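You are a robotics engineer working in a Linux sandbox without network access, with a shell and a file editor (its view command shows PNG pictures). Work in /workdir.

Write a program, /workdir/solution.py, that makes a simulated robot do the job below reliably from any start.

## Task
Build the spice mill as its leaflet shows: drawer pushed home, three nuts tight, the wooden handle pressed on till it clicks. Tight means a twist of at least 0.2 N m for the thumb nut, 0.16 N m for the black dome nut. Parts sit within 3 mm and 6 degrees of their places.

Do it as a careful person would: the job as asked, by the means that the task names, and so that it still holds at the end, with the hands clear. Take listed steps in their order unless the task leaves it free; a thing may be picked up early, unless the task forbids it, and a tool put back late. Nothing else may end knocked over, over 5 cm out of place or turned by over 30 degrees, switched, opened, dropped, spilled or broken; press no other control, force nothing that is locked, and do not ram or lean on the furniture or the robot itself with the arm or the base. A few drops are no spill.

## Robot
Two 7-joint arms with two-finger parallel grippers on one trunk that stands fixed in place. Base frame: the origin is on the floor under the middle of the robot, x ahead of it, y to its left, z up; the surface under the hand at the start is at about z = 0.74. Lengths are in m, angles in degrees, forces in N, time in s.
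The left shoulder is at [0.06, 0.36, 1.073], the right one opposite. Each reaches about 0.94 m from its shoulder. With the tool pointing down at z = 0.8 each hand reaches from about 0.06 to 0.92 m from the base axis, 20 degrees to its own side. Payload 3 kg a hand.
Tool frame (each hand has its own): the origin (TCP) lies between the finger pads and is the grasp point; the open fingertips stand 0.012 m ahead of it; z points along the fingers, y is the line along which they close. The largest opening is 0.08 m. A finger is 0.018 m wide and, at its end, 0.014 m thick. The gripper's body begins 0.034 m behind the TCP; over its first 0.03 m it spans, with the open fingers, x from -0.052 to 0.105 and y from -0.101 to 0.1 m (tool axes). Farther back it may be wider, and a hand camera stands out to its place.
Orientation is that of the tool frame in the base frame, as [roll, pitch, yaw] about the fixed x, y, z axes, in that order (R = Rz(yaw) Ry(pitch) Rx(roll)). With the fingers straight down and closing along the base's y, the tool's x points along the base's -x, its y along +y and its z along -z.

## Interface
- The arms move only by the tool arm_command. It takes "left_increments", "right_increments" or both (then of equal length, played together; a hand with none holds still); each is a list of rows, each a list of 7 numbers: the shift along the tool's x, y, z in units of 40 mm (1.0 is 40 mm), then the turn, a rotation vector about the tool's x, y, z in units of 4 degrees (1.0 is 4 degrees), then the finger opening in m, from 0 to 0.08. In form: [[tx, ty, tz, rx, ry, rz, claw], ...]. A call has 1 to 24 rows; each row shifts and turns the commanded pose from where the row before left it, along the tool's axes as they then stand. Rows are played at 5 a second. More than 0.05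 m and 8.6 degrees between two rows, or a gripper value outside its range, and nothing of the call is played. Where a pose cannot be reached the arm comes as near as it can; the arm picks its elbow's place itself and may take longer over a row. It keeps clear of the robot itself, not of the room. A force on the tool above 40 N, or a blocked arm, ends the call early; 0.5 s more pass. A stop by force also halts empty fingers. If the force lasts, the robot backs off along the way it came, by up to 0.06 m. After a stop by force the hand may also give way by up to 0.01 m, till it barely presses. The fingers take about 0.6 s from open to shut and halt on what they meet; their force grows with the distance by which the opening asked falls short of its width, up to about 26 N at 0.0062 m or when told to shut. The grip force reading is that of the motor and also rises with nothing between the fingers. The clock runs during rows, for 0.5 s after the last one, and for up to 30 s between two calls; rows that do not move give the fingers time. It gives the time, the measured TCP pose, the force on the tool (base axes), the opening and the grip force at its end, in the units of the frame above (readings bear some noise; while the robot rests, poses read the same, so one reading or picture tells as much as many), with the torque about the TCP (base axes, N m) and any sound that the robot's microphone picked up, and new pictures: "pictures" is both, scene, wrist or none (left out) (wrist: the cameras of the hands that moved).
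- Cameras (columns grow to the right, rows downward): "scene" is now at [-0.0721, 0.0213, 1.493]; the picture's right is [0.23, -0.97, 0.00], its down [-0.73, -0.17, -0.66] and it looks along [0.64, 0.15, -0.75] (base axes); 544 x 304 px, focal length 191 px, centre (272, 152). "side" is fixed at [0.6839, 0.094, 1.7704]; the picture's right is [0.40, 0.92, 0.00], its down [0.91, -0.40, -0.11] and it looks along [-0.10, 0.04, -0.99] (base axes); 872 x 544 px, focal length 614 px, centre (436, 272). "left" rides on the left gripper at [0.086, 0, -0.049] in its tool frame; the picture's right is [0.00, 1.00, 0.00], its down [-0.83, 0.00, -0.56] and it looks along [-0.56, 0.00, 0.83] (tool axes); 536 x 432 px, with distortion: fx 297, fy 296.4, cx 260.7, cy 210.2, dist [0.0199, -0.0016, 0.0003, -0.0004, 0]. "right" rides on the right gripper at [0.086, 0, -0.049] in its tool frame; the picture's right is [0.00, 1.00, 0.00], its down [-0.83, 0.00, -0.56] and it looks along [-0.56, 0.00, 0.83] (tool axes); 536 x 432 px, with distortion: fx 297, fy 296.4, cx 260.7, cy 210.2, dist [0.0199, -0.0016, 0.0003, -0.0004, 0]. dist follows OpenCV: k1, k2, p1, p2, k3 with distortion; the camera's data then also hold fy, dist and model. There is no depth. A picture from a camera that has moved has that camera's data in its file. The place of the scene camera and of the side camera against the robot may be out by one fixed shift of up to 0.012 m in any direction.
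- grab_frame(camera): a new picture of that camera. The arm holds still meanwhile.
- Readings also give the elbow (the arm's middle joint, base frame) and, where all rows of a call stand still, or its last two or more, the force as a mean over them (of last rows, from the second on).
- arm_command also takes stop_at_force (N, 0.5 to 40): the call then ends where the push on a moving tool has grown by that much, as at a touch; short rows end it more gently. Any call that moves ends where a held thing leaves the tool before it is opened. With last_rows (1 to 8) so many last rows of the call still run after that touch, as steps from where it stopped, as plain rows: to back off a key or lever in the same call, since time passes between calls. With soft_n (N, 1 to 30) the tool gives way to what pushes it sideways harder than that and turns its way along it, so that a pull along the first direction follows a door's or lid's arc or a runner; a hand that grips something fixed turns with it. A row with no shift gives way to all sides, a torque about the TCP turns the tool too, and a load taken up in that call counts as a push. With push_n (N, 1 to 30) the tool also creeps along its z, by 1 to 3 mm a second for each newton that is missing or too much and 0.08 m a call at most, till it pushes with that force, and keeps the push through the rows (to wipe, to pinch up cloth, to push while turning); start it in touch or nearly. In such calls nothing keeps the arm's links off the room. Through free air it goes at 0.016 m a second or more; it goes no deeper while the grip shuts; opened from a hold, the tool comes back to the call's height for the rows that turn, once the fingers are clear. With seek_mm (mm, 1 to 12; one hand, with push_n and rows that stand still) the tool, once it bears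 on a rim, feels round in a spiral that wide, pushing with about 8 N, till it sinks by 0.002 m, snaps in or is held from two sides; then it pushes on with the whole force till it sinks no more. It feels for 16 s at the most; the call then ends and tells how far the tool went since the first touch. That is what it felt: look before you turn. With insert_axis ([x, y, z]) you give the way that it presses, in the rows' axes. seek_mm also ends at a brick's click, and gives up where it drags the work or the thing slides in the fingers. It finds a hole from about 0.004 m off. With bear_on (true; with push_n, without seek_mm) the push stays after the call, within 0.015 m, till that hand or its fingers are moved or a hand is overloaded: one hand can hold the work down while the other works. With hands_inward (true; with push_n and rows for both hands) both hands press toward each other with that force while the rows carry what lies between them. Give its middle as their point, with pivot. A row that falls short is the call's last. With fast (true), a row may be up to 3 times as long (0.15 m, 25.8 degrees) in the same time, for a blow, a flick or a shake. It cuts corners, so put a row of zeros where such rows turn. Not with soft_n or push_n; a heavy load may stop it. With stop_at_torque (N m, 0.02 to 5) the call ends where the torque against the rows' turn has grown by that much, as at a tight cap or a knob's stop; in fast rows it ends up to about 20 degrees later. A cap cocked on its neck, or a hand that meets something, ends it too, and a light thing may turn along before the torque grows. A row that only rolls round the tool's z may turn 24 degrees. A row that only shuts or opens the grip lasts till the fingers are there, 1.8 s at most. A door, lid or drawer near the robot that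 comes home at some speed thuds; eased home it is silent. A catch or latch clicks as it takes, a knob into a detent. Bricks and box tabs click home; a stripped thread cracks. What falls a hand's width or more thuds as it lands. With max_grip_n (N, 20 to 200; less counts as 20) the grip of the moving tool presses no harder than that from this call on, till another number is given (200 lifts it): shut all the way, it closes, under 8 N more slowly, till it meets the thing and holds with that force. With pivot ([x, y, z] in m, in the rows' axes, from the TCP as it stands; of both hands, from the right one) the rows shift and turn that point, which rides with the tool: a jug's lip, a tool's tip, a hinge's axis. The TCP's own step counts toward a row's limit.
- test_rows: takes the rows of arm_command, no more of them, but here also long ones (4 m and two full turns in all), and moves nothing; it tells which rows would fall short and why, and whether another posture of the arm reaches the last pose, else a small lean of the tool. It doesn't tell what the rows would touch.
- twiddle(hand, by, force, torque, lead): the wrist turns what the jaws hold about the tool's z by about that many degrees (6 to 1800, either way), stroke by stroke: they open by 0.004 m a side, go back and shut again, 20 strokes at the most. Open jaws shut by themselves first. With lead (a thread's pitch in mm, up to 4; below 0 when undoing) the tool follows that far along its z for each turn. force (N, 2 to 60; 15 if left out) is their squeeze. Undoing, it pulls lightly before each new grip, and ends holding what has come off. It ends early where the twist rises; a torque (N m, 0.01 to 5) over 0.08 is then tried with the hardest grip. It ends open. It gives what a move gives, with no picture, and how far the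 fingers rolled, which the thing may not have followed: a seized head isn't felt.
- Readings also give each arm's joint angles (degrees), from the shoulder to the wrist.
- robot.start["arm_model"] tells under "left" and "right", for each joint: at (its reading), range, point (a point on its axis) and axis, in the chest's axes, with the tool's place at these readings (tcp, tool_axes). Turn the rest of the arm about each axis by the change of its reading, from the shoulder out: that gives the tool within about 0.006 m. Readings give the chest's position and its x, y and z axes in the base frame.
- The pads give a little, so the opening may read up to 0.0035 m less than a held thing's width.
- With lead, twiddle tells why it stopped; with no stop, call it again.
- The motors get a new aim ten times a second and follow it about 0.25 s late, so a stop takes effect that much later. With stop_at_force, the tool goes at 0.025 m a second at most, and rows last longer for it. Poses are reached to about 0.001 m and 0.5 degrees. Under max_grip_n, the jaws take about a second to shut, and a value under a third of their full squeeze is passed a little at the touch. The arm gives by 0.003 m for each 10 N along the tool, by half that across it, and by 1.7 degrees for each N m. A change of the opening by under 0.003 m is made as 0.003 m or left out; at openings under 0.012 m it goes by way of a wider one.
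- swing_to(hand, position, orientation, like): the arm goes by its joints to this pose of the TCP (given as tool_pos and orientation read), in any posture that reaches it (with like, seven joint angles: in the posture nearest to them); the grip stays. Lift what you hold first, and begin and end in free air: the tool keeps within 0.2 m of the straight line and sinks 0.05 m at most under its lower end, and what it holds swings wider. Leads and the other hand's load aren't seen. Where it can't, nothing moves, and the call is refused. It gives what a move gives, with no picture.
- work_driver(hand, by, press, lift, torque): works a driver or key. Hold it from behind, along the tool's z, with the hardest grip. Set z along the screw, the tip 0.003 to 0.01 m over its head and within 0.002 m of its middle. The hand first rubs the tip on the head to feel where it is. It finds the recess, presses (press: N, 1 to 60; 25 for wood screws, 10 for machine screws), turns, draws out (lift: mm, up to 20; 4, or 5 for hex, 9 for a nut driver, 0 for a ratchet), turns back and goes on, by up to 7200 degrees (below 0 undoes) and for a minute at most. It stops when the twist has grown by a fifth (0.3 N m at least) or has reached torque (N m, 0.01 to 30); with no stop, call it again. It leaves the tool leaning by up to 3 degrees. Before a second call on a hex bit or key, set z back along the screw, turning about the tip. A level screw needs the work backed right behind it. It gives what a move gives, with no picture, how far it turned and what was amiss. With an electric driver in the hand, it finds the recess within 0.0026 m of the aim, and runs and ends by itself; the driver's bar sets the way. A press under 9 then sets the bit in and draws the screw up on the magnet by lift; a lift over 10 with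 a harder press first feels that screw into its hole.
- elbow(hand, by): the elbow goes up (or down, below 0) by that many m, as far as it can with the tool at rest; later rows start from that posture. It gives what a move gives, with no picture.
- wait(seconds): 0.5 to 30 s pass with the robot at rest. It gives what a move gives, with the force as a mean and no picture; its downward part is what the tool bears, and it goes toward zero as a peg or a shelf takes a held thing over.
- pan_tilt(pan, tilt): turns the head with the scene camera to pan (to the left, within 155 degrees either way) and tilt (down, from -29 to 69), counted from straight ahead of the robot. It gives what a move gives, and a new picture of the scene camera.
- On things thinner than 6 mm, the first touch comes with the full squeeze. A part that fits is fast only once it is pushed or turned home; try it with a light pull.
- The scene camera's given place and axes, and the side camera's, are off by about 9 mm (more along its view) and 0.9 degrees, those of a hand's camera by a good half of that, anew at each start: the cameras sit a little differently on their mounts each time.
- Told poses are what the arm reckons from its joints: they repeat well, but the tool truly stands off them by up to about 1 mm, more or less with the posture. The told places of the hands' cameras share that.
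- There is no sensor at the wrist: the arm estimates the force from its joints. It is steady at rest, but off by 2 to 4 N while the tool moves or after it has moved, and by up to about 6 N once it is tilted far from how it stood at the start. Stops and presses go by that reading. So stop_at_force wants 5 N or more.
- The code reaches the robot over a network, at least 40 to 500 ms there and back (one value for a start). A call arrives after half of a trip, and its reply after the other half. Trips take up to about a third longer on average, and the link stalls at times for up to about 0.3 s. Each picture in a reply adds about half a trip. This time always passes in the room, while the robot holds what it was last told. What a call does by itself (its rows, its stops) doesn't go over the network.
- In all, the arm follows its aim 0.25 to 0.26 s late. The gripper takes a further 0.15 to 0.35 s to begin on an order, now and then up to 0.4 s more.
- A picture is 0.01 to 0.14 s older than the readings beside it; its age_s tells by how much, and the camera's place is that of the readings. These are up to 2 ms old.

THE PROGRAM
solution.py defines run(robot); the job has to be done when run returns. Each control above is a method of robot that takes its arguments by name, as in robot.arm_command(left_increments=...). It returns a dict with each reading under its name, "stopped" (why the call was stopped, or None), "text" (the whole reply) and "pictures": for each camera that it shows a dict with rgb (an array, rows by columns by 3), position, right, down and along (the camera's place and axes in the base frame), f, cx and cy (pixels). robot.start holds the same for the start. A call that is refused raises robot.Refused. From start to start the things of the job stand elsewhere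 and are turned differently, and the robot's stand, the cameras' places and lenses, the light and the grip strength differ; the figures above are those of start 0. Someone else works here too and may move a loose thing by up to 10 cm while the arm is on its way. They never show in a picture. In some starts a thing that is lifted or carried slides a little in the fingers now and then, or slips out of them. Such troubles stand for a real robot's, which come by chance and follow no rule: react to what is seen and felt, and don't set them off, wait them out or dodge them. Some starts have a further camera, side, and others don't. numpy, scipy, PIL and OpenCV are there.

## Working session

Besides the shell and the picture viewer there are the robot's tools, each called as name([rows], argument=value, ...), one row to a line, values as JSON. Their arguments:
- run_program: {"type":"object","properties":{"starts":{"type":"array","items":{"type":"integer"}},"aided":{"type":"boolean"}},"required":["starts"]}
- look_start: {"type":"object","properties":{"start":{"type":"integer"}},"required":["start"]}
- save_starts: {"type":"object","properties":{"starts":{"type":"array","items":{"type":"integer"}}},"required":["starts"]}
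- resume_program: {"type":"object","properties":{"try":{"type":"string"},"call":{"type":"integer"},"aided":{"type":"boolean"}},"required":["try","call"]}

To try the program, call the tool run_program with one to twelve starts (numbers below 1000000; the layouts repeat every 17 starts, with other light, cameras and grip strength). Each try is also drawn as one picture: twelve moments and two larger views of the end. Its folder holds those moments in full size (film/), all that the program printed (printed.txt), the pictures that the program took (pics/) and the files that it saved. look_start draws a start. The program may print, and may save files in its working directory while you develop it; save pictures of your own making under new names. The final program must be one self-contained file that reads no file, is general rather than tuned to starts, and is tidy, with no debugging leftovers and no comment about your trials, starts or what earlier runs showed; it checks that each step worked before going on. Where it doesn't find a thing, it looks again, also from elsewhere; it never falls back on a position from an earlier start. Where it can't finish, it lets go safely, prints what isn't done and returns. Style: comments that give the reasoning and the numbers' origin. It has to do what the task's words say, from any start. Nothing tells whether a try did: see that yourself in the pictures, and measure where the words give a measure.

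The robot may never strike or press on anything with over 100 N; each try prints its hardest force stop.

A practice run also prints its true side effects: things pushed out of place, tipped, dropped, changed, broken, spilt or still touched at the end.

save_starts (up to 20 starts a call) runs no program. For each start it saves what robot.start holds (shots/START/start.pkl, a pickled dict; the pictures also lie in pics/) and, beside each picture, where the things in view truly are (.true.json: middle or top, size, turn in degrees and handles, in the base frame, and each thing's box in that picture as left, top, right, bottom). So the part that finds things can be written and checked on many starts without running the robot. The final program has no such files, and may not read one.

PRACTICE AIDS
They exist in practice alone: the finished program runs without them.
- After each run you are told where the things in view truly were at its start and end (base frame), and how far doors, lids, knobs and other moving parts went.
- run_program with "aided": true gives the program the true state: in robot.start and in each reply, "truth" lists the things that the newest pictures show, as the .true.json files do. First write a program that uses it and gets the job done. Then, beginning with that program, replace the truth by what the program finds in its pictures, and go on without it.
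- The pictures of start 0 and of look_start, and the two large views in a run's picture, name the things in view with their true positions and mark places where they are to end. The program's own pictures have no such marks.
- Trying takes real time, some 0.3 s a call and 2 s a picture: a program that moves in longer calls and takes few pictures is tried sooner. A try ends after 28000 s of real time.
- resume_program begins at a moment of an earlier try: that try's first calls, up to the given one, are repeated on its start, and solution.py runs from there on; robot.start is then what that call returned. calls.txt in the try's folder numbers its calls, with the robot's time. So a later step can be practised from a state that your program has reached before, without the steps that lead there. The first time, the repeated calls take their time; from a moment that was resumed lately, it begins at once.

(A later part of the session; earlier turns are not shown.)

```bash
cd /workdir && cat src/h_plan.py src/i_job.py
```

```text
# ---------------------------------------------------------------------------
# Planning: which hand takes a thing how, and where there is room for it.
# ---------------------------------------------------------------------------

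HOVER = mm(z=-75)   # from this far back the camera looks straight at the grasp point
LIFT = np.array([0, 0, 0.01])
HEADINGS = np.arange(0, 360, 15)
MIDDLE = np.array([0.5, 0.03, TABLE])   # where both arms reach easily

# The case is lifted from inside its recess, with the palm slanting between the posts.
CASE_GRASPS = [Grasp(fingertips(57.5, spin=spin), 15) for spin in (40, 140, 220, 320)]
CASE_FOOT = np.vstack([CASE.edges[CASE.edges[:, 2] == 0, :3], CASE.skin[::40, :3] * [1, 1, 0]])


def drawer_path(case):
    step = STEPS[0]
    return np.vstack([apply(case @ shift(*share * step.back) @ step.leave, DRAWER.edges[::3, :3]) for share in (0, 0.5, 1.2)])


def uncovered(relief, part):
    return relief.clears(skin_toward(part, part.middle + [0, 0, 9])[0], 0, -4)


class Planner:
    def __init__(self, robot):
        self.arms = [Arm(robot, side) for side in ("left", "right")]
        self.things = []   # what lies about
        self.mill = []     # the case and the parts that sit on it
        # Till the table has been seen, the arms keep high and hardly wider than they stand at first.
        width = max(0.52, *(np.abs(arm.bulk(arm.joints)[:, 1]).max() + 0.06 for arm in self.arms)) + 0.04
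        wide = np.abs(GRID.points(*np.indices(GRID.shape))[..., 1]) > width
        self.table, self.scenery = None, np.where(wide, 2, CEILING - 0.02).astype(np.float32)
        self.failures, self.dice = 0, np.random.default_rng(0)

    @property
    def case(self):
        return self.mill[0].pose

    def fitted(self, name):
        return [part for part in self.mill if part.name == name][-1]

    def loose(self, name):
        return [thing for thing in self.things if thing.name == name]

    def others(self, *things):
        return [thing for thing in self.things + self.mill if thing not in things]

    def other_arm(self, arm):
        return self.arms[arm is self.arms[0]]

    def relief(self, *without):
        """After a failure, chance has a say in the costs, so that another way is tried."""
        return Relief(np.maximum(self.scenery, heights(self.others(*without), GRID)), self.arms,
                      lambda: self.failures * self.dice.random())

    @staticmethod
    def to_part(relief, arm, part, grasp):
        tools = part.pose @ part.kind.turns @ grasp.pose
        return cheapest(relief.way(arm, [tool @ HOVER, tool], grasp.opening) for tool in tools)

    @staticmethod
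    def to_goal(relief, arm, goals, grasp, back, wiggle=()):
        """The way in with the part, and out again without it.  `goals` are poses of the part with a cost each."""
        ways = []
        for goal, cost in goals:
            tool = goal @ grasp.pose
            entry = shift(*back + 12 * MM * unit(back)) @ tool
            turned = [goal @ rz(share * max(wiggle)) @ grasp.pose for share in (0.9, 0, -0.9, 0) if wiggle]
            ways.append(relief.way(arm, [entry, tool, *turned, tool @ HOVER], grasp.opening, cost, tool))
        return cheapest(ways)

    def transfer(self, part, goals, back, wiggle=()):
        """The cheapest grasp in which one hand can both take the part and bring it to a goal, with the way to the part."""
        relief, best = self.relief(part), (np.inf, None)
        if not uncovered(relief, part):
            return None
        for grasp, arm in product(part.kind.grasps, self.arms):
            there = grasp.cost < best[0] and self.to_part(relief, arm, part, grasp)
            on = there and grasp.cost + there.cost < best[0] and self.to_goal(relief, arm, goals, grasp, back, wiggle)
            if on and grasp.cost + there.cost + on.cost < best[0]:
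                best = grasp.cost + there.cost + on.cost, (grasp, there)
        return best[1]

    def goals(self, step):
        """The poses in which a part may be left on the mill, and the way back from them."""
        turns = [(turn, 0) for turn in step.kind.turns]
        if step.kind.name == "crank":
            turns = [(rz(heading), cost) for heading, cost in self.crank_headings()]
        base = self.fitted(step.on).pose
        return [(base @ step.leave @ turn, cost) for turn, cost in turns], base[:3, :3] @ step.back

    def spare_places(self, part):
        """Roomy patches of table that both hands reach, away from the mill; for each, the part's poses there."""
        free = np.uint8(self.table & (self.relief().top == 0))
        free[GRID.index(drawer_path(self.case))] = 0
        room = cv2.distanceTransform(free, cv2.DIST_L2, 5) * GRID.cell - part.shape.radius
        points = GRID.points(*np.indices(GRID.shape))
        merit = (np.minimum(room, 0.05) + np.minimum(norm(points - self.case[:3, 3], axis=2), 0.18) / 2
                 - 0.6 * norm(points - MIDDLE, axis=2) ** 2 - (room < 0.01))
        while merit.max() > 0:
            spot = points[np.unravel_index(np.argmax(merit), GRID.shape)]
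            merit[norm(points - spot, axis=2) < 0.07] = 0
            yield shift(*spot) @ rz(HEADINGS[::2]) @ part.kind.rests[0]

    def can_take(self, part, *without):
        relief = self.relief(part, *without)
        return uncovered(relief, part) and any(self.to_part(relief, arm, part, grasp) for grasp in part.kind.grasps for arm in self.arms)

    def to_nut(self, relief, nut, arms, hand=True):
        """Straight down onto a nut whose underside ends at this pose, with room to spin the hand."""
        grasp = KINDS["nut"].grasps[0]
        tools = nut @ rz(HEADINGS) @ grasp.pose
        if relief.tightness(tools[::2], grasp.opening) == np.inf:
            return None
        return cheapest(relief.way(arm, [tool @ HOVER, tool], grasp.opening, hand=hand) for arm in arms for tool in tools[::2])

    def to_fork(self, relief, crank):
        """One hand's way to hold the crank's end between its fingers, lying level under the other, which turns the dome nut."""
        pairs = []
        for arm, lean in product(self.arms, (80, 70)):
            tool = crank @ mm(83.5, 0, -2) @ ry(lean) @ rz(180) @ DOWN @ mm(z=-7)
            fork = relief.way(arm, [mm(z=20) @ tool @ mm(z=-60), tool @ mm(z=-30), tool], 0.02, (80 - lean) / 20)
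            if fork:
                other = self.other_arm(arm)
                parked, relief.rivals[other] = relief.rivals[other], arm.bulk(arm.follow(fork.joints, tool))
                turn = self.to_nut(relief, crank @ mm(z=10), [other], hand=False)
                relief.rivals[other] = parked
                pairs += [(fork.cost + turn.cost, fork, turn)] if turn else []
        return min(pairs, key=lambda pair: pair[0], default=None)

    def crank_headings(self, enough=24):
        """Where the crank may point while the dome nut is tightened, the nearer to the drawer's end the better."""
        relief, found = self.relief(*(thing for thing in self.things if thing.kind.grasps and thing.name != "handle")), []
        for heading in sorted(wrap(HEADINGS), key=abs):
            pair = len(found) < enough and self.to_fork(relief, self.case @ mm(z=133) @ rz(heading))
            found += [(heading, pair[0] + abs(heading) / 60)] if pair else []
        return found

    def to_knob(self, relief, x):
        """The way for shut fingers to push the drawer's knob from x mm before the case's middle till it is home."""
        ways = []
        for arm, (lean, spin, lead) in product(self.arms, ((-20, 180, 12.6), (-12, 180, 11.3), (35, 0, 14.3))):
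            start, end = (self.case @ fingertips(20, lean, at + lead, spin) for at in (x + 8, 93))
            ways.append(relief.way(arm, [start @ HOVER, start, end], 0, lean > 0))
        return cheapest(ways)

    def awkwardness(self, drawer):
        """A cost for building the mill where the case now is; infinite if the drawer or the hands lack room."""
        if not self.relief(drawer, self.mill[0]).clears(drawer_path(self.case), 8, 4):
            return np.inf
        relief, (goals, back) = self.relief(drawer), self.goals(STEPS[0])
        ways = [self.to_knob(relief, 143), *(self.to_nut(relief, self.case @ mm(x, 0, 113), self.arms) for x in (64, -64)),
                cheapest(self.to_goal(relief, arm, goals, grasp, back) for grasp in drawer.kind.grasps for arm in self.arms)]
        headings = self.crank_headings(4) if all(ways) else []
        if len(headings) < 2:
            return np.inf
        return sum(way.cost for way in ways) + min(cost for _, cost in headings) + 2 * (not self.transfer(drawer, goals, back))

    def hindered(self):
        """How many parts the growing mill would keep the hands from, each at its turn."""
        things, mill, count = self.things, self.mill, 0
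        self.things, self.mill = list(things), list(mill)
        for step in STEPS:
            for part in self.loose(step.kind.name)[:1]:
                count += apart(part.pose, self.case) < 0.3 and not self.can_take(part) and self.can_take(part, *self.mill)
                self.things.remove(part)
            self.mill.append(Thing(step.kind, self.fitted(step.on).pose @ step.seat))
        self.things, self.mill = things, mill
        return count

    def case_places(self, drawer):
        """Free places for the case with room for the drawer, the near and central ones first."""
        case, start, tried = self.mill[0], self.case, []
        places = np.array([shift(x, y, TABLE) @ rz(heading) for x, y, heading in
                           product(np.arange(0.36, 0.7, 0.015), np.arange(-0.18, 0.32, 0.015), HEADINGS)])
        places = places[self.table[GRID.index(apply(places, CASE_FOOT))].all(1)]
        places = places[self.relief(case).clears(apply(places, CASE_FOOT), 12, -1)]
        places = places[self.relief(case, drawer).clears(apply(places, drawer_path(np.eye(4))[::5]), 10, 4)]
        turns = wrap(np.degrees(np.arctan2(places[:, 1, 0], places[:, 0, 0])) - yaw_of(start))
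        costs = (norm(places[:, :3, 3] - start[:3, 3], axis=1) + 2 * norm(places[:, :3, 3] - MIDDLE, axis=1)) / 0.1 + np.abs(turns) / 60
        for place in places[np.argsort(costs)]:
            if len(tried) < 60 and not any(apart(place, T) < 0.04 and angle_of(inv(place) @ T) < 20 for T in tried):
                tried.append(place)
        return tried

    def carry(self, goal):
        """A grasp of the case, the way to it, and the case's poses on its short, low way to the goal."""
        start, relief = self.case, self.relief(self.mill[0])
        path = np.array([between(start, goal, share) for share in np.linspace(0, 1, 25)])
        # The arm sags by 5 mm under the case's 17 N.
        path = [*shift(z=relief.grown(6)[GRID.index(apply(path, CASE_FOOT))].max() + 15 * MM) @ path[::4], goal]
        way = cheapest(relief.way(arm, [start @ grasp.pose @ HOVER, *np.array([start, *path]) @ grasp.pose], 0.016,
                                  tool=start @ grasp.pose) for arm in self.arms for grasp in CASE_GRASPS)
        return way and (Grasp(inv(start) @ way.tool, 15), way, path)

    def case_move(self):
        """How to carry the case to the best place for building; None if it stands there."""
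        if not self.loose("drawer"):
            raise Trouble("the drawer is not in sight")
        drawer, case, start, best = self.loose("drawer")[0], self.mill[0], self.case, (np.inf, None)
        for goal in [start, *self.case_places(drawer)]:
            case.pose = goal
            cost = (goal is not start) * (4 + apart(goal, start) / 0.1) + self.awkwardness(drawer)
            cost += 10 * self.hindered() if cost < best[0] else 0
            case.pose = start
            move = None if goal is start or cost >= best[0] else self.carry(goal)
            if cost < best[0] and (move or goal is start):
                best = cost, move
        if best[0] == np.inf:
            raise Trouble("there is no place for the case with room for the drawer")
        return best[1]
# ---------------------------------------------------------------------------
# Looking and handling.
# ---------------------------------------------------------------------------

# The left camera's x and y, how far it looks up from straight down, and where to; the right one mirrors it.
SURVEY = [(0.34, 0.31, 8, 15), (0.44, 0.31, 12, 25), (0.52, 0.31, 26, 80), (0.56, 0.31, 14, 25), (0.65, 0.31, 28, 55),
          (0.65, 0.28, 34, 5), (0.63, 0.15, 40, 0), (0.63, 0.11, 26, -45), (0.55, 0.11, 18, -90), (0.46, 0.11, 18, -125),
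          (0.42, 0.13, 15, -60)]
# Sideways offsets to try when a part meets a rim: holes here take a part from about 1.5 mm off.
NUDGES = [(0, 0)] + [(r * np.cos(a), r * np.sin(a)) for r, n in ((1.5, 6), (3, 10)) for a in np.arange(n) * 2 * np.pi / n]


class Hands(Planner):
    def travel(self, arm, joints, goal):
        body = [PALM_POINTS, finger_points(arm.opening)]
        if arm.load:
            body.append(apply(inv(arm.grasp.pose), arm.load.shape.edges[:, :3]))
        relief, other = self.relief(), self.other_arm(arm)
        relief.rivals[arm] = other.bulk(other.joints)
        start, stops = relief.route(arm, joints, goal, np.vstack(body))
        if apart(start, arm.tool) > MM:
            arm.move(start)
        for k, (posture, tool) in enumerate(stops):
            if not k or tool is not stops[k - 1][1]:
                arm.swing(posture, tool)

    def park(self, arm):
        if apart(arm.tool, arm.park) > 0.01:
            self.travel(arm, arm.park_joints, arm.park)

    def go(self, way, alone=True):
        if not way:
            raise Trouble("no hand has room to get there")
        if alone:
            self.park(self.other_arm(way.arm))
        self.travel(way.arm, way.joints, way.hover)
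        if not way.arm.load:
            way.arm.grip(way.opening)
        return way.arm

    def scan(self):
        """Pictures of the whole table by both hand cameras, from other places after each failure."""
        views, aside = [], 0.02 * np.sin(2.4 * self.failures)
        for arm in self.arms:
            self.park(self.other_arm(arm))
            own, relief = [], self.relief()
            for x, y, lean, heading in SURVEY:
                camera = shift(x + aside, y * arm.outward, 1.11) @ rz(heading * arm.outward + 500 * aside) @ ry(-lean)
                way = relief.way(arm, [camera @ DOWN @ rz(90) @ inv(CAMERA)], 0.08)
                if way:
                    own.append(self.go(way).look())
            if arm.cast is None:
                calibrate(arm, own)
            views += own
        return views

    def measure(self, things, views, doubt, frame=None):
        """Fits things to the views as one; returns whether the first of them is borne out there."""
        before = [thing.pose for thing in things]
        fit(things, views, doubt, self.others(*things), frame)
        seen = evidence(things[0], views, self.others(things[0])) > CONVINCING
        for thing, T in zip(things, before):
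            thing.pose = thing.pose if seen else T
        return seen

    def survey(self):
        """Keeps what is still where it was, finds what is not, and maps the rest."""
        views = self.scan()
        finder = Finder(views, (0.2, -0.4), (1, 0.7))
        self.things = [thing for thing in self.things if self.measure([thing], nearest_views(views, thing), thing.kind.doubt)]
        if not (self.mill and self.measure(self.mill, nearest_views(views, self.mill[0]), KINDS["case"].doubt)):
            self.find_mill(finder)
        for kind in KINDS.values():
            for _ in range(kind.count - sum(thing.kind is kind for thing in self.others())):
                self.things += filter(None, [finder.find(kind, self.others())])
        self.check_last(finder)
        self.table, self.scenery = scenery(views, self.others())

    def check_last(self, finder):
        """The part fitted last may have come off again; then it shows better on the table than on the mill."""
        last = self.mill[-1]
        stray = len(self.mill) > 1 and finder.find(last.kind, self.others())
        if stray:
            on_mill, on_table = (evidence(thing, nearest_views(finder.views, thing), self.others(last)) for thing in (last, stray))
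            if on_table > on_mill:
                self.mill.pop()
                self.things.append(stray)

    def find_mill(self, finder):
        case = finder.find(KINDS["case"], self.things)
        if not case:
            raise Trouble("the case is not in sight")
        if len(self.mill) > 1:   # it was moved with the drawer in, and is taken not to have been turned about
            facing = case.pose[:3, 0] @ self.case[:3, 0]
        else:
            facing = openness(case, finder.views)
        if not facing:
            raise Trouble("the case's open end is not in sight")
        case.pose = case.pose @ rz(0 if facing > 0 else 180)
        self.mill = [case] + [Thing(part.kind, case.pose @ inv(self.case) @ part.pose) for part in self.mill[1:]]

    def measure_mill(self, views, *held):
        self.things += held   # what the hand holds hides a piece of the mill
        seen = self.measure(self.mill, views, (2, 2, 0, 0, 0, 1.5))
        self.things = [thing for thing in self.things if thing not in held]
        if not seen:
            raise Trouble("the mill is not where it was")

    def take(self, part, grasp, way):
        """Looks at the part from close by, grips it and checks the grip by its width."""
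        arm, held = self.go(way), inv(part.pose) @ way.tool
        if not self.measure([part], [arm.look()], np.where(np.isin(np.arange(6), (0, 1, 5)), 1.5, 0.3) * part.kind.doubt):
            raise Trouble(f"the {part.name} is not where it was")
        tool = part.pose @ held
        arm.exit = grasp.opening, tool @ HOVER
        arm.move(tool @ mm(z=-40))
        if arm.feel(tool, 3 * MM, 8) > 2.5 * MM and arm.feel(tool, 2 * MM, 10) > 2.5 * MM:
            raise Trouble(f"the fingers met something on their way to the {part.name}")
        if abs(arm.grip(0) - grasp.width + MM) > 2.5 * MM:
            raise Trouble(f"the fingers did not close on the {part.name}")
        self.things.remove(part)
        arm.load, arm.grasp, arm.exit = part, grasp, None
        arm.move(mm(z=20) @ arm.tool, 6 * MM)
        return arm

    @staticmethod
    def let_go(arm):
        """Opens the fingers a little and draws them back along themselves."""
        arm.load, arm.exit = None, (arm.grasp.opening, arm.tool @ HOVER)
        arm.leave()

    def set_down(self, arm, places):
        """Puts what the hand holds on the table, at the first of the places that it can reach."""
        part, relief = arm.load, self.relief()
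        way = next(filter(None, (self.to_goal(relief, arm, [(T, 0) for T in poses], arm.grasp, LIFT) for poses in places)), None)
        self.go(way)
        arm.feel(mm(z=-1) @ way.tool)
        part.pose = way.tool @ inv(arm.grasp.pose)
        self.things.append(part)
        self.let_go(arm)
        if not self.measure([part], [arm.look()], (3, 3, 0, 0, 0, part.kind.doubt[5])):
            raise Trouble(f"the {part.name} is not where it was put")

    def set_aside(self, part, helps=lambda: True):
        """Moves a part to a place where that helps, if there is one; returns whether it did."""
        start = part.pose
        for poses in self.spare_places(part) if self.can_take(part) else ():
            goals = []
            for part.pose in poses:
                goals += [(part.pose, 0)] if helps() else []
            part.pose = start
            plan = self.transfer(part, goals, LIFT)
            if plan:
                self.set_down(self.take(part, *plan), [[T for T, _ in goals]])
                return True
        return False

    def fetch(self, step):
        """Takes a part of the step's kind.  One that no hand can bring straight to the mill
        is first put down where a hand can, and parts that are in the way are set aside."""
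        for _ in range(4):
            parts, (goals, back) = self.loose(step.kind.name), self.goals(step)
            for part in parts:
                plan = self.transfer(part, goals, back, step.wiggle)
                if plan:
                    return self.take(part, *plan)
            if not parts:
                # Only the crank is long and light enough to lie on a small part and hide it.
                any(self.set_aside(crank) for crank in self.loose("crank") if crank.middle[2] > TABLE + 14 * MM)
                raise Trouble(f"no {step.kind.name} is in sight")
            near = sorted((thing for thing in self.things if thing.kind.grasps and thing is not part),
                          key=lambda thing: apart(thing.pose, part.pose))[:3]
            if not (self.set_aside(part, lambda: self.transfer(part, goals, back, step.wiggle))
                    or any(self.set_aside(thing, lambda: self.can_take(part)) for thing in near
                           if not self.can_take(part) and self.can_take(part, thing))):
                break
        raise Trouble(f"no hand can get at the {step.kind.name}")

    def insert(self, arm, step):
        """Brings the held part to the mill, sees where both are, and feels the part in."""
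        part, (goals, back) = arm.load, self.goals(step)
        way = self.to_goal(self.relief(), arm, goals, arm.grasp, back, step.wiggle)
        if not way:
            raise Trouble(f"there is no room to fit the {part.name}")
        base = self.fitted(step.on)
        goal = inv(base.pose) @ way.tool @ inv(arm.grasp.pose)
        self.go(way)
        view = arm.look()
        part.pose = arm.tool @ inv(arm.grasp.pose)
        self.measure_mill([view], part)
        # The pads fix the part along their closing line; it can only have slid or turned between them.
        fit([part], [view], (1, 0.3, 1, 0.3, 2, 0.3), self.mill, arm.tool)
        if base.name == "crank":
            fit([base], [view], CRANK_SLACK, [part, *self.others(base)], base.pose)
        held, goal = inv(part.pose) @ arm.tool, base.pose @ goal
        inward = -unit(back)
        arm.exit = arm.grasp.opening, shift(*back - 6 * MM * inward) @ goal @ held
        side = np.array([np.cross(inward, self.case[:3, 1]), self.case[:3, 1]])
        nudges, wiggles, nudge, wiggle, gap = list(NUDGES), list(step.wiggle), np.zeros(2), 0, norm(back) + 2 * MM
        while True:
            aim = shift(*MM * nudge @ side) @ goal @ rz(wiggle) @ held
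            arm.move(shift(*-(gap + 3 * MM) * inward) @ aim, 4 * MM)
            arm.feel(shift(*1.5 * MM * inward) @ aim)
            gap = (aim[:3, 3] - arm.tool[:3, 3]) @ inward
            if gap < 3 * MM:
                break
            arm.move(shift(*-3 * MM * inward) @ arm.tool, 4 * MM)
            if wiggles and gap < norm(back) - 5 * MM:
                wiggle = wiggles.pop(0)
            elif nudges:
                nudge, wiggle = np.array(nudges.pop(0)), 0
            else:
                raise Trouble(f"the {part.name} does not go on")
        if abs(wiggle) > 3:   # the spindle turns with the crank
            arm.rows([mm(z=0.5) @ goal @ rz(angle) @ held for angle in np.linspace(wiggle, 0, 11)])
        part.pose = goal
        self.mill.append(part)
        self.let_go(arm)
```

```bash
cd /workdir && cat src/j_build.py dev/h2.py dev/mk2.sh dev/ed.py dev/sim.py dev/simall.sh
```

```text
# ---------------------------------------------------------------------------
# The job.  Each piece of work may be begun anew after a failure: it first
# looks at how far things have got.
# ---------------------------------------------------------------------------

ATTEMPTS = 6


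class Builder(Hands):
    def inspect(self, arm, step):
        """Looks at the mill; returns how far the step's part is from its seat, in mm along the seat's axes."""
        view, part = arm.look(), self.fitted(step.kind.name)
        self.measure_mill([view])
        if not self.measure([part], [view], step.slack, part.pose):
            raise Trouble(f"the {part.name} does not show on the mill")
        return (inv(self.fitted(step.on).pose @ step.seat) @ part.pose)[:3, 3] / MM

    def settle_case(self):
        """Moves the case if the drawer or the hands lack room where it stands."""
        move = self.case_move()
        if not move:
            return
        grasp, way, path = move
        arm = self.go(way)
        arm.grip(0)
        self.measure_mill([arm.look()])
        tool = self.case @ grasp.pose
        arm.exit = 0, tool @ HOVER
        arm.move(tool @ mm(z=-20))
        if arm.feel(tool) > 2 * MM or abs(arm.grip(0.08) - grasp.width) > 4 * MM:
            raise Trouble("the fingers found no hold in the case")
        # One run of rows that ends as high as it began, since the arm sags under the case.
        stops = [tool, *(T @ grasp.pose for T in path)]
        stopped = arm.rows([tool] + [T for a, b in zip(stops, stops[1:]) for T in steps_to(a, b, 6 * MM)] + stops[-1:] * 2)
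        self.mill[0].pose = arm.tool @ inv(grasp.pose) if stopped else path[-1]
        arm.exit = 0, arm.tool @ HOVER
        arm.leave()
        if stopped:
            raise Trouble(f"the case did not get to its place: {stopped}")
        self.measure_mill([arm.look()])

    def push_drawer(self, step):
        drawer = self.fitted("drawer")
        knob = (inv(self.case) @ drawer.pose @ mm(64.5))[0, 3] / MM
        way = self.to_knob(self.relief(drawer), knob)
        arm = self.go(way)
        start, end = (inv(self.case) @ T for T in (way.hover @ inv(HOVER), way.tool))
        if self.inspect(arm, step)[0] < 1:
            return
        arm.exit = 0, self.case @ start @ HOVER
        arm.move(self.case @ start)
        # The push ends 1.5 mm beyond home, which the arm's give takes up.
        arm.exit = 0, self.case @ end @ HOVER
        drawer.pose = self.case @ shift(max(0, arm.feel(self.case @ end, 3 * MM, 15) - 1.5 * MM)) @ step.seat
        arm.move(shift(*4 * MM * self.case[:3, 0]) @ arm.tool)
        arm.leave()
        if self.inspect(arm, step)[0] > 1.5:
            raise Trouble("the drawer is not home")

    def screw(self, way, step, torque, alone=True):
        """Screws a nut down till the twist rises to `torque`, and checks that this came at its seat."""
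        arm, nut, grasp = self.go(way, alone), self.fitted(step.kind.name), KINDS["nut"].grasps[0]
        held = inv(self.case @ step.seat) @ way.tool
        tool = self.case @ mm(z=max(0, self.inspect(arm, step)[2])) @ step.seat @ held
        arm.exit = grasp.opening, tool @ HOVER
        arm.move(tool @ mm(z=-30))
        if arm.feel(tool, 3 * MM, 8) > 3 * MM:
            raise Trouble(f"the fingers met something on their way to the {nut.name}")
        tight = False
        for _ in range(4):   # the threads take six turns, and a call makes nearly three
            tight = tight or "twist" in str(arm.call("twiddle", hand=arm.side, by=1080, lead=1, force=30, torque=torque))
        nut.pose = self.case @ step.seat
        arm.claw, arm.exit = arm.opening, (grasp.opening, arm.tool @ HOVER)
        arm.leave()
        if self.inspect(arm, step)[2] > 1.5 or not tight:
            raise Trouble(f"the {nut.name} is not tight on its seat")
        nut.pose = self.case @ step.seat
        return arm

    def tighten_nut(self, step):
        way = self.to_nut(self.relief(self.fitted("nut")), self.case @ step.seat, self.arms)
        self.screw(way, step, 0.3)   # half as much again as is asked, since the wrist's reading is rough

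    @property
    def crank_heading(self):
        return yaw_of(inv(self.case) @ self.fitted("crank").pose)

    def see_crank(self, arm):
        view, crank = arm.look(), self.fitted("crank")
        self.measure_mill([view])
        if not self.measure([crank], [view], CRANK_SLACK, crank.pose):
            raise Trouble("the crank does not show on the mill")

    def tighten_dome(self, step):
        """The spindle turns freely, so one hand holds the crank back while the other turns the nut."""
        crank = self.case @ mm(z=133) @ rz(self.crank_heading)
        _, fork, way = self.to_fork(self.relief(self.fitted("crank"), self.fitted("dome")), crank) or (0, None, None)
        holder = self.go(fork)
        holder.exit = fork.opening, fork.tool @ mm(z=-60)
        holder.move(fork.tool @ mm(z=-30))
        if holder.feel(fork.tool, 3 * MM, 8) > 4 * MM:
            raise Trouble("the fingers met the crank's end")
        self.park(self.screw(way, step, 0.25, alone=False))
        holder.leave()

    def aim_crank(self, step):
        """Turns the crank to the drawer's end by its hub and the dome nut together, which loosens nothing."""
        for _ in range(3):
            crank, dome = self.fitted("crank"), self.fitted("dome")
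            relief, heading = self.relief(crank, dome), self.crank_heading
            grasps = [mm(z=133) @ fingertips(6, spin=spin) for spin in (0, 90, 180, 270)]
            tools = [[self.case @ rz(angle) @ grasp for angle in np.linspace(heading, 0, 5)] for grasp in grasps]
            way = cheapest(relief.way(arm, [path[0] @ HOVER, *path, path[-1] @ HOVER], 0.038, tool=path[0])
                           for arm in self.arms for path in tools)
            arm = self.go(way)
            grasp = inv(self.case @ rz(heading)) @ way.tool
            self.see_crank(arm)
            heading = self.crank_heading
            if abs(heading) < 2:
                return
            tool = self.case @ rz(heading) @ grasp
            arm.exit = way.opening, tool @ HOVER
            arm.move(tool @ mm(z=-30))
            if arm.feel(tool, 3 * MM, 8) > 2.5 * MM or abs(arm.grip(0) - 0.0245) > 3 * MM:
                raise Trouble("the fingers did not close on the crank's hub")
            arm.exit = way.opening, self.case @ grasp @ HOVER
            arm.move(self.case @ grasp)
            crank.pose = self.case @ mm(z=133)
            arm.leave()
            self.see_crank(arm)
            if abs(self.crank_heading) < 3:
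                return
        raise Trouble("the crank does not stay at the drawer's end")

    def press_handle(self, step):
        """Presses with shut fingertips.  The crank gives by 4 degrees till it lies on the thumb nut, and the
        handle clicks only when it stands along its pin, so the tips go with it and then feel to either side."""
        if any(arm.heard for arm in self.arms):
            return
        handle, crank = self.fitted("handle"), self.fitted("crank")
        relief = self.relief(handle, crank)
        tools = crank.pose @ step.leave @ rz(HEADINGS) @ fingertips(36)
        way = cheapest(relief.way(arm, [tool @ HOVER, tool @ mm(z=10)], 0, tool=tool) for arm in self.arms for tool in tools)
        arm = self.go(way)
        held = inv(crank.pose) @ way.tool
        self.see_crank(arm)
        level = self.case @ mm(z=133) @ rz(self.crank_heading)
        bent = level @ mm(z=5) @ ry(4) @ mm(z=-5) @ held
        arm.exit = 0, level @ held @ HOVER
        arm.move(level @ held @ mm(z=-8))
        arm.rows([arm.tool, level @ held, *steps_to(level @ held, bent @ mm(z=2), 2 * MM)])
        for force, x, y in (26, 0, 0), (30, 1.5, 0), (30, -1.5, 0), (30, 0, 1.5), (30, 0, -1.5):
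            aside = shift(*level[:3, :3] @ [x * MM, y * MM, 0]) @ arm.tool
            if not arm.heard:
                arm.rows([arm.tool, *[aside] * 12, *[arm.tool] * 2], push_n=force)
        arm.move(level @ held @ mm(z=-5), 3 * MM)
        arm.leave()
        if not arm.heard:
            raise Trouble("the handle has not clicked")

    def build(self, step):
        if len(self.mill) < STEPS.index(step) + 2:
            arm, self.finished = self.fetch(step), 0
            self.arms[0].heard = self.arms[1].heard = False
            self.insert(arm, step)
            off = self.inspect(arm, step) - (inv(step.seat) @ step.leave)[:3, 3] / MM
            if off[2] > 3:
                raise Trouble(f"the {step.kind.name} stands {off[2]:.0f} mm too high")
            if step.kind.name in ("crank", "dome"):
                self.see_crank(arm)
        finish = {"drawer": [self.push_drawer], "nut": [self.tighten_nut], "dome": [self.tighten_dome, self.aim_crank],
                  "handle": [self.press_handle]}.get(step.kind.name, [])
        for work in finish[self.finished:]:
            work(step)
            self.finished += 1

    def recover(self):
        """Backs out, sees afresh where everything is, and empties the hands."""
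        for arm in self.arms:
            arm.leave()
        self.survey()
        for arm in self.arms:
            if arm.load:
                self.set_down(arm, self.spare_places(arm.load))

    def persist(self, work, *arguments):
        for attempt in range(ATTEMPTS):
            self.failures = attempt
            try:
                if attempt or not self.mill:
                    self.recover()
                work(*arguments)
                return True
            except Trouble as trouble:
                print(f"Attempt {attempt + 1} failed: {trouble}.")
        return False

    def rest(self):
        for arm in self.arms:
            try:
                arm.leave()
                if arm.load:
                    self.set_down(arm, self.spare_places(arm.load))
                self.park(arm)
            except Trouble as trouble:
                print(f"The {arm.side} arm stays where it is: {trouble}.")


def run(robot):
    builder, left = Builder(robot), list(STEPS)
    if builder.persist(builder.settle_case):
        while left and builder.persist(builder.build, left[0]):
            left.pop(0)
    builder.rest()
    print("Not done: " + ", ".join(step.kind.name for step in left) if left else "The mill is built.")


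# ---- dev harness: logs belief against truth
import pickle, time, traceback, builtins
LOG = open('log.txt', 'w')
def L(*a): builtins.print(*a, file=LOG, flush=True)
def print(*a): L('PRINT', *a); builtins.print(*a)
NM={'case':'mill case','drawer':'mill drawer','ring':'grinding ring','spindle':'mill spindle','hopper':'copper hopper','bar':'bridge bar','washer':'nylon washer','collar':'steel collar','crank':'red crank','nut':'thumb nut','dome':'black dome nut','handle':'wooden crank handle','rest':'mill parts rest','holder':'spindle holder'}
class Spy:
    def __init__(s, r): s.r=r; s.start=r.start; s.Refused=r.Refused; s.n=N0; s.pics={}; s.truth=[]; s.last=r.start
    def __getattr__(s, k):
        def f(**kw):
            try: R=getattr(s.r,k)(**kw)
            except s.Refused as e: L('REFUSED',k,e); raise
            s.n+=1
            if R.get('truth'): s.truth=R['truth']
            if k!='grab_frame': s.last=R
            else: s.pics[kw['camera']]=s.pics.get(kw['camera'],0)+1
            h=kw.get('hand') or ('left' if 'left_increments' in kw else 'right')
            if k=='twiddle' or R.get('stopped') or R.get('heard') or 'push_n' in kw:
                L(f'    #{s.n}',k,h,R.get(h+'_tool_pos'),R.get(h+'_contact_force'),R.get('stopped'),'heard',R.get('heard'),[R.get(x) for x in('fingers rolled','strokes') if x in R])
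            return R
        return f
def vs(spy, t, frame=None):
    c=[x for x in spy.truth if x['name']==NM[t.name]]
    if not c: return 'no truth'
    x=min(c,key=lambda x:norm(np.array(x['centre'])-t.middle)); d=(t.middle-x['centre'])*1e3
    out=f"err {d.round(1).tolist()}"
    if t.kind.period: out+=f" yaw {wrap(yaw_of(t.pose)-x['yaw'],t.kind.period):.1f}"
    return out+f" tilt {tilt_of(t.pose):.0f}/{x['tilt']}"
def wrapm(cls, name, after):
    old=getattr(cls,name)
    def f(self,*a,**k):
        r=old(self,*a,**k); after(self,r,*a,**k); return r
    setattr(cls,name,f)
SPY=None; N0=0; STATE=None; VIEWS=[]
def m_after(self,r,things,views,*a,**k):
    L(f'   #{SPY.n} measure {things[0].name}x{len(things)} {len(views)}v ev {evidence(things[0],views,self.others(things[0])):.2f} {"ok" if r else "NO"}',vs(SPY,things[0]))
wrapm(Builder,'measure',m_after)
wrapm(Builder,'inspect',lambda s,r,arm,step: L('   inspect',step.kind.name,r.round(1).tolist()))
wrapm(Builder,'survey',lambda s,r: L(f'  #{SPY.n} survey',[t.name for t in s.things],s.case[:2,3].round(3),round(yaw_of(s.case))))
wrapm(Builder,'take',lambda s,r,part,grasp,way: L(f'  #{SPY.n} took {part.name} {r.side} lean {tilt_of(r.tool@DOWN):.0f} width {r.opening*1e3:.1f} cost {way.cost:.1f}'))
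wrapm(Builder,'set_down',lambda s,r,*a: L(f'  #{SPY.n} set down'))
wrapm(Builder,'case_move',lambda s,r: L('  case move',r and (r[2][-1][:2,3].round(3),round(yaw_of(r[2][-1])),r[1].arm.side)))
wrapm(Arm,'feel',lambda s,r,*a,**k: L(f'    #{SPY.n} feel short {r*1e3:.1f}'))
_fit=fit
def fit(things,views,doubt,others=(),frame=None):
    T=things[0].pose; _fit(things,views,doubt,others,frame)
    if len(views)==1:
        VIEWS.append((SPY.n,views[0].arm.side,views[0].pose,[(t.name,t.pose) for t in things],T))
        if frame is not None and any(a.load is things[0] for a in B.arms):
            D=inv(frame)@things[0].pose@inv(T)@frame; L(f'   #{SPY.n} in hand',(D[:3,3]*1e3).round(1).tolist(),np.degrees(rotvec(D)).round(1).tolist(),f'ev {evidence(things[0],views,others):.2f}',vs(SPY,things[0]))
_persist=Builder.persist
def persist(self,work,*a):
    L(f'== #{SPY.n} t={SPY.last["t"]:.0f}',a[0].kind.name if a else 'case')
    if self.mill:
        st=dict(n=SPY.n,things=[(t.name,t.pose) for t in self.things],mill=[(t.name,t.pose) for t in self.mill],table=self.table,scenery=self.scenery,
                arms=[(a.mount,a.cast,a.cameras,a.claw,a.shoulder) for a in self.arms],step=STEPS.index(a[0]))
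        pickle.dump(st,open(f'state{st["step"]}.pkl','wb'))
    return _persist(self,work,*a)
Builder.persist=persist
def run(robot):
    global SPY,B
    SPY=Spy(robot); B=Builder(SPY); left=list(STEPS); t0=time.time()
    try:
        if STATE:
            B.things,B.mill=([Thing(KINDS[n],T) for n,T in STATE[k]] for k in('things','mill')); B.table,B.scenery=STATE['table'],STATE['scenery']
            for a,x in zip(B.arms,STATE['arms']): a.mount,a.cast,a.cameras,a.claw,a.shoulder=x
            left=left[STATE['step']:]
        if STATE or B.persist(B.settle_case):
            while left and B.persist(B.build,left[0]): left.pop(0)
        B.rest()
        print("Not done: " + ", ".join(step.kind.name for step in left) if left else "The mill is built.", f'{SPY.n} calls, t={SPY.last["t"]:.0f}, real {time.time()-t0:.0f}')
    except Exception: print(traceback.format_exc()[-900:])
    pickle.dump(VIEWS,open('views.pkl','wb'))
#!/bin/sh
cd /workdir; for f in src/*.py; do cat $f; echo; echo; done > solution.py; for f in "$@"; do cat dev/$f >> solution.py; done
import os
os.chdir('/workdir')
def sub(f,a,b,n=1):
    s=open(f).read(); assert s.count(a)>=1,(f,a); open(f,'w').write(s.replace(a,b,n))
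def cut(f,a,b,new):
    s=open(f).read(); i=s.index(a); j=s.index(b,i) if b else len(s); open(f,'w').write(s[:i]+new+s[j:])
# kinematics-only dry run of the Builder:  python sim.py [-v] starts...
ONLY='abcdefghij'
exec(open('lib.py').read())
VERB='-v' in sys.argv
class Fake:
    Refused=KeyError
    def __init__(s,k):
        s.start=start(k%17); s.R=dict(s.start); s.R['stopped']=None; s.K={h:Arm(s,h) for h in('left','right')}; s.T={h:s.K[h].tool for h in s.K}; s.hold={h:0 for h in s.K}; s.log=[]; s.swings=0; s.high=0
    def put(s,h,T,q=None):
        K=s.K[h]; old=np.array(s.R[h+'_joint angles'])
        if q is None: q=K.follow(old,T)
        if not np.isfinite(q).all():
            if not s.log or s.log[-1]!='edge': s.log.append('edge')
            q=old
        s.T[h]=T; s.R=dict(s.R); s.R[h+'_joint angles']=list(q); s.R[h+'_tool_pos']=list(T[:3,3]); s.R[h+'_orientation']=list(Rotation.from_matrix(T[:3,:3]).as_euler('xyz',degrees=True)); s.R['stopped']=None; s.R['heard']=None
    def swing_to(s,hand,position,orientation,like):
        s.swings+=1; s.put(hand,pose(position,Rotation.from_euler('xyz',orientation,degrees=True).as_matrix()),np.array(like)); return s.R
    def arm_command(s,**k):
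        h='left' if 'left_increments' in k else 'right'; T=s.T[h]
        for r in k[h+'_increments']:
            assert norm(r[:3])*.04<=.05 and norm(r[3:6])*4<=8.6,r
            T=T@twist(np.r_[np.array(r[:3])*.04,np.radians(r[3:6])*4]); s.put(h,T)
        c=r[6]; w=s.hold[h]
        s.R[h+'_gripper_width']=(min(c,-w) if w<0 else max(c,w))
        if 'push_n' in k: s.R['heard']='snap'
        return s.R
    def twiddle(s,hand,**k): s.put(hand,mm(z=-5.6)@s.T[hand]); s.R['stopped']='the twist rose'; return s.R
def why(P,p,goals,back,wig):
    R=P.relief(p); out=f'top{int(R.clears(skin_toward(p, p.middle + [0, 0, 9])[0], 0, -4))}'
    n=np.zeros(6,int)
    for g in p.kind.grasps:
        for T in p.pose@p.kind.turns@g.pose:
            path=np.array([T,T@mm(z=-25),T@mm(z=-50),T@HOVER]); ti=R.clears(apply(path,finger_points(g.opening)).reshape(-1,3),2,.3); pa=R.clears(apply(path,PALM_POINTS).reshape(-1,3),4,2.5)
            n[0]+=1; n[1]+=ti; n[2]+=pa; n[3]+=ti and pa
            if ti and pa:
                n[4]+=any(len(a.postures(T)) and len(a.postures(T@HOVER)) for a in P.arms); n[5]+=any(bool(R.way(a,[T@HOVER,T],g.opening)) for a in P.arms)
    return f'{p.pose[:3,3].round(3)} {out} all/tips/palm/both/ik/way {n} seat {sum(bool(P.to_goal(R,a,goals,g,back,wig)) for g in p.kind.grasps for a in P.arms)}'
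def fit(*a,**k): pass
Arm.look=lambda s: None
class Dry(Builder):
    def survey(s):
        if s.mill:
            if len([t for t in s.others() if t.name=='nut'])<2 and not any(c.middle[2]>TABLE+.014 for c in s.loose('crank')):
                s.things+=[Thing(KINDS['nut'],shift(*t['centre'][:2],TABLE)) for t in truth(S) if t['name']=='thumb nut' and all(norm(n.middle[:2]-t['centre'][:2])>.02 for n in NUTS)]
            return
        T,s.table,s.scenery=LAYOUT; s.mill,s.things=T[:1],T[1:]
    def measure(s,*a,**k): return True
    def take(s,part,grasp,way):
        F.hold[way.arm.side]=0; g=Arm.grip
        def grip(a,o):
            if o==0: F.hold[a.side]=grasp.width-MM
            return g(a,o)
        Arm.grip=grip
        try: r=super().take(part,grasp,way)
        finally: Arm.grip=g
        if VERB or way.cost>5: F.log.append(f'{part.name}:{r.side[0]}{tilt_of(r.tool@DOWN):.0f}/{way.cost:.1f}')
        return r
    def fetch(s,step):
        try: return super().fetch(step)
        except Trouble:
            if s.loose(step.kind.name) and not s.failures: F.log.append(why(s,s.loose(step.kind.name)[0],*s.goals(step),step.wiggle))
            raise
    def let_go(s,arm): F.hold[arm.side]=0; Hands.let_go(arm)
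    def set_down(s,arm,places): p=arm.load; super().set_down(arm,places); F.log.append(f'ASIDE {p.name} {p.pose[:2,3].round(2)}')
    def settle_case(s):
        F.hold={h:-.015 for h in F.hold}; T=s.case
        try: super().settle_case()
        finally: F.hold={h:0 for h in F.hold}
        if s.case is not T: F.log.append(f'case {T[:2,3].round(2)} {yaw_of(T):.0f} -> {s.case[:2,3].round(2)} {yaw_of(s.case):.0f}')
    def aim_crank(s,step):
        F.log.append(f'az{s.crank_heading:.0f}'); F.hold={h:.0245 for h in F.hold}
        try: super().aim_crank(step)
        finally: F.hold={h:0 for h in F.hold}
_route=Relief.route
def route(s,arm,*a):
    r=_route(s,arm,*a)
    if len(r[1])>2: F.log.append('via')
    if arm.load: F.high=max(F.high,r[0][2,3],*(T[2,3] for q,T in r[1]))
    return r
Relief.route=route
def layout(s):
    T=found(s); f=f'/workdir/cache/flip{s}.pkl'
    if not os.path.exists(f): pickle.dump(openness(T[0],[v for a,vs in survey(s).values() for v in vs])<0,open(f,'wb'))
    if ld(f): T[0].pose=T[0].pose@rz(180)
    for t in T:
        if tilt_of(t.pose)<8 and t.middle[2]-t.shape.middle[2]<TABLE+.0025: t.pose=shift(*t.middle[:2],TABLE)@rz(yaw_of(t.pose))@shift(*-t.shape.middle[:2])
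    return (T,*ld(f'/workdir/cache/top{s}.pkl'))
def dry(s,lay,tag=None):
    global F,S,LAYOUT,NUTS,B,print
    S=s; LAYOUT=lay; NUTS=[Thing(t.kind,t.pose) for t in lay[0] if t.name=='nut']; F=Fake(s); B=Dry(F); t0=time.time(); left=list(STEPS)
    import builtins; print=lambda t: F.log.append('!'+t.split('failed: ')[-1]) if not F.log or F.log[-1]!='!'+t.split('failed: ')[-1] else 0
    if B.persist(B.settle_case):
        while left and B.persist(B.build,left[0]): left.pop(0)
    B.rest(); print=builtins.print
    print(tag or s,'OK' if not left else 'FAIL '+left[0].kind.name,f'{time.time()-t0:.0f}s h{F.high-TABLE:.2f}','; '.join(F.log),flush=True)
    return not left
ATTEMPTS=2
if __name__=='__main__':
    for s in [int(a) for a in sys.argv[1:] if a!='-v']: dry(s,layout(s))
#!/bin/sh
cd /workdir/dev; export OMP_NUM_THREADS=1 OPENBLAS_NUM_THREADS=1; python sim.py 0 1 2 3 4 5 6 7 8 > /tmp/a.txt 2>&1 & python sim.py 9 10 11 12 13 14 15 16 > /tmp/b.txt 2>&1; wait; cat /tmp/a.txt /tmp/b.txt
```

```bash
cd /workdir && dev/mk2.sh h2.py && python -c "import ast;ast.parse(open('solution.py').read())"
```

```text
(no output)
```

run_program(starts=[4], aided=true)

```text
start 4: the program ran to its end; ended at 734 s after 368 calls; force stops 0; side effects: none; picture: runs/028_start4/film.png
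truly, at the start (base frame, m): mill case middle [0.484, 0.02, 0.802], turned -120.0 degrees; mill drawer middle [0.44, -0.174, 0.758], turned -59.0 degrees; grinding ring middle [0.623, 0.046, 0.751], turned -143.0 degrees; mill spindle middle [0.445, 0.212, 0.792], turned -26.0 degrees; copper hopper middle [0.569, 0.223, 0.76], turned -116.0 degrees; bridge bar middle [0.616, -0.161, 0.758], turned -81.0 degrees; nylon washer middle [0.725, -0.115, 0.756], turned -81.0 degrees; steel collar middle [0.724, 0.455, 0.748], turned -14.0 degrees; red crank middle [0.784, -0.188, 0.751], turned -120.0 degrees; thumb nut middle [0.642, 0.329, 0.747], turned -89.0 degrees; thumb nut middle [0.75, 0.015, 0.747], turned -37.0 degrees; black dome nut middle [0.67, 0.402, 0.751], turned -59.0 degrees; wooden crank handle middle [0.702, 0.098, 0.753], turned 118.0 degrees; spindle holder middle [0.505, 0.35, 0.749], turned -90.0 degrees; brass post middle [0.5, -0.319, 0.787], turned -90.0 degrees; mill parts rest middle [0.67, -0.153, 0.747], turned -81.0 degrees
truly, at the end (base frame, m): mill case middle [0.484, 0.02, 0.802], turned -120.0 degrees; mill drawer middle [0.335, 0.123, 0.758], turned 61.0 degrees; grinding ring middle [0.623, 0.046, 0.751], turned -143.0 degrees; mill spindle middle [0.445, 0.212, 0.792], turned -26.0 degrees; copper hopper middle [0.569, 0.223, 0.76], turned -116.0 degrees; bridge bar middle [0.616, -0.161, 0.758], turned -81.0 degrees; nylon washer middle [0.725, -0.115, 0.756], turned -81.0 degrees; steel collar middle [0.724, 0.455, 0.748], turned -14.0 degrees; red crank middle [0.784, -0.188, 0.751], turned -120.0 degrees; thumb nut middle [0.642, 0.329, 0.747], turned -89.0 degrees; thumb nut middle [0.75, 0.015, 0.747], turned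 -37.0 degrees; black dome nut middle [0.67, 0.402, 0.751], turned -59.0 degrees; wooden crank handle middle [0.702, 0.098, 0.753], turned 118.0 degrees; brass post middle [0.5, -0.363, 0.787], turned -90.0 degrees; brass post middle [0.5, -0.319, 0.787], turned -90.0 degrees; brass post middle [0.5, -0.407, 0.787], turned -90.0 degrees
Attempt 1 failed: the right arm finds no clear way.
Attempt 2 failed: the mill is not where it was.
Attempt 3 failed: the mill is not where it was.
Attempt 4 failed: the drawer is not where it was.
Attempt 5 failed: the drawer is not where it was.
Attempt 6 failed: the right arm finds no clear way.
Not done: drawer, ring, spindle, hopper, bar, nut, nut, washer, collar, crank, dome, handle 368 calls, t=734, real 674
```

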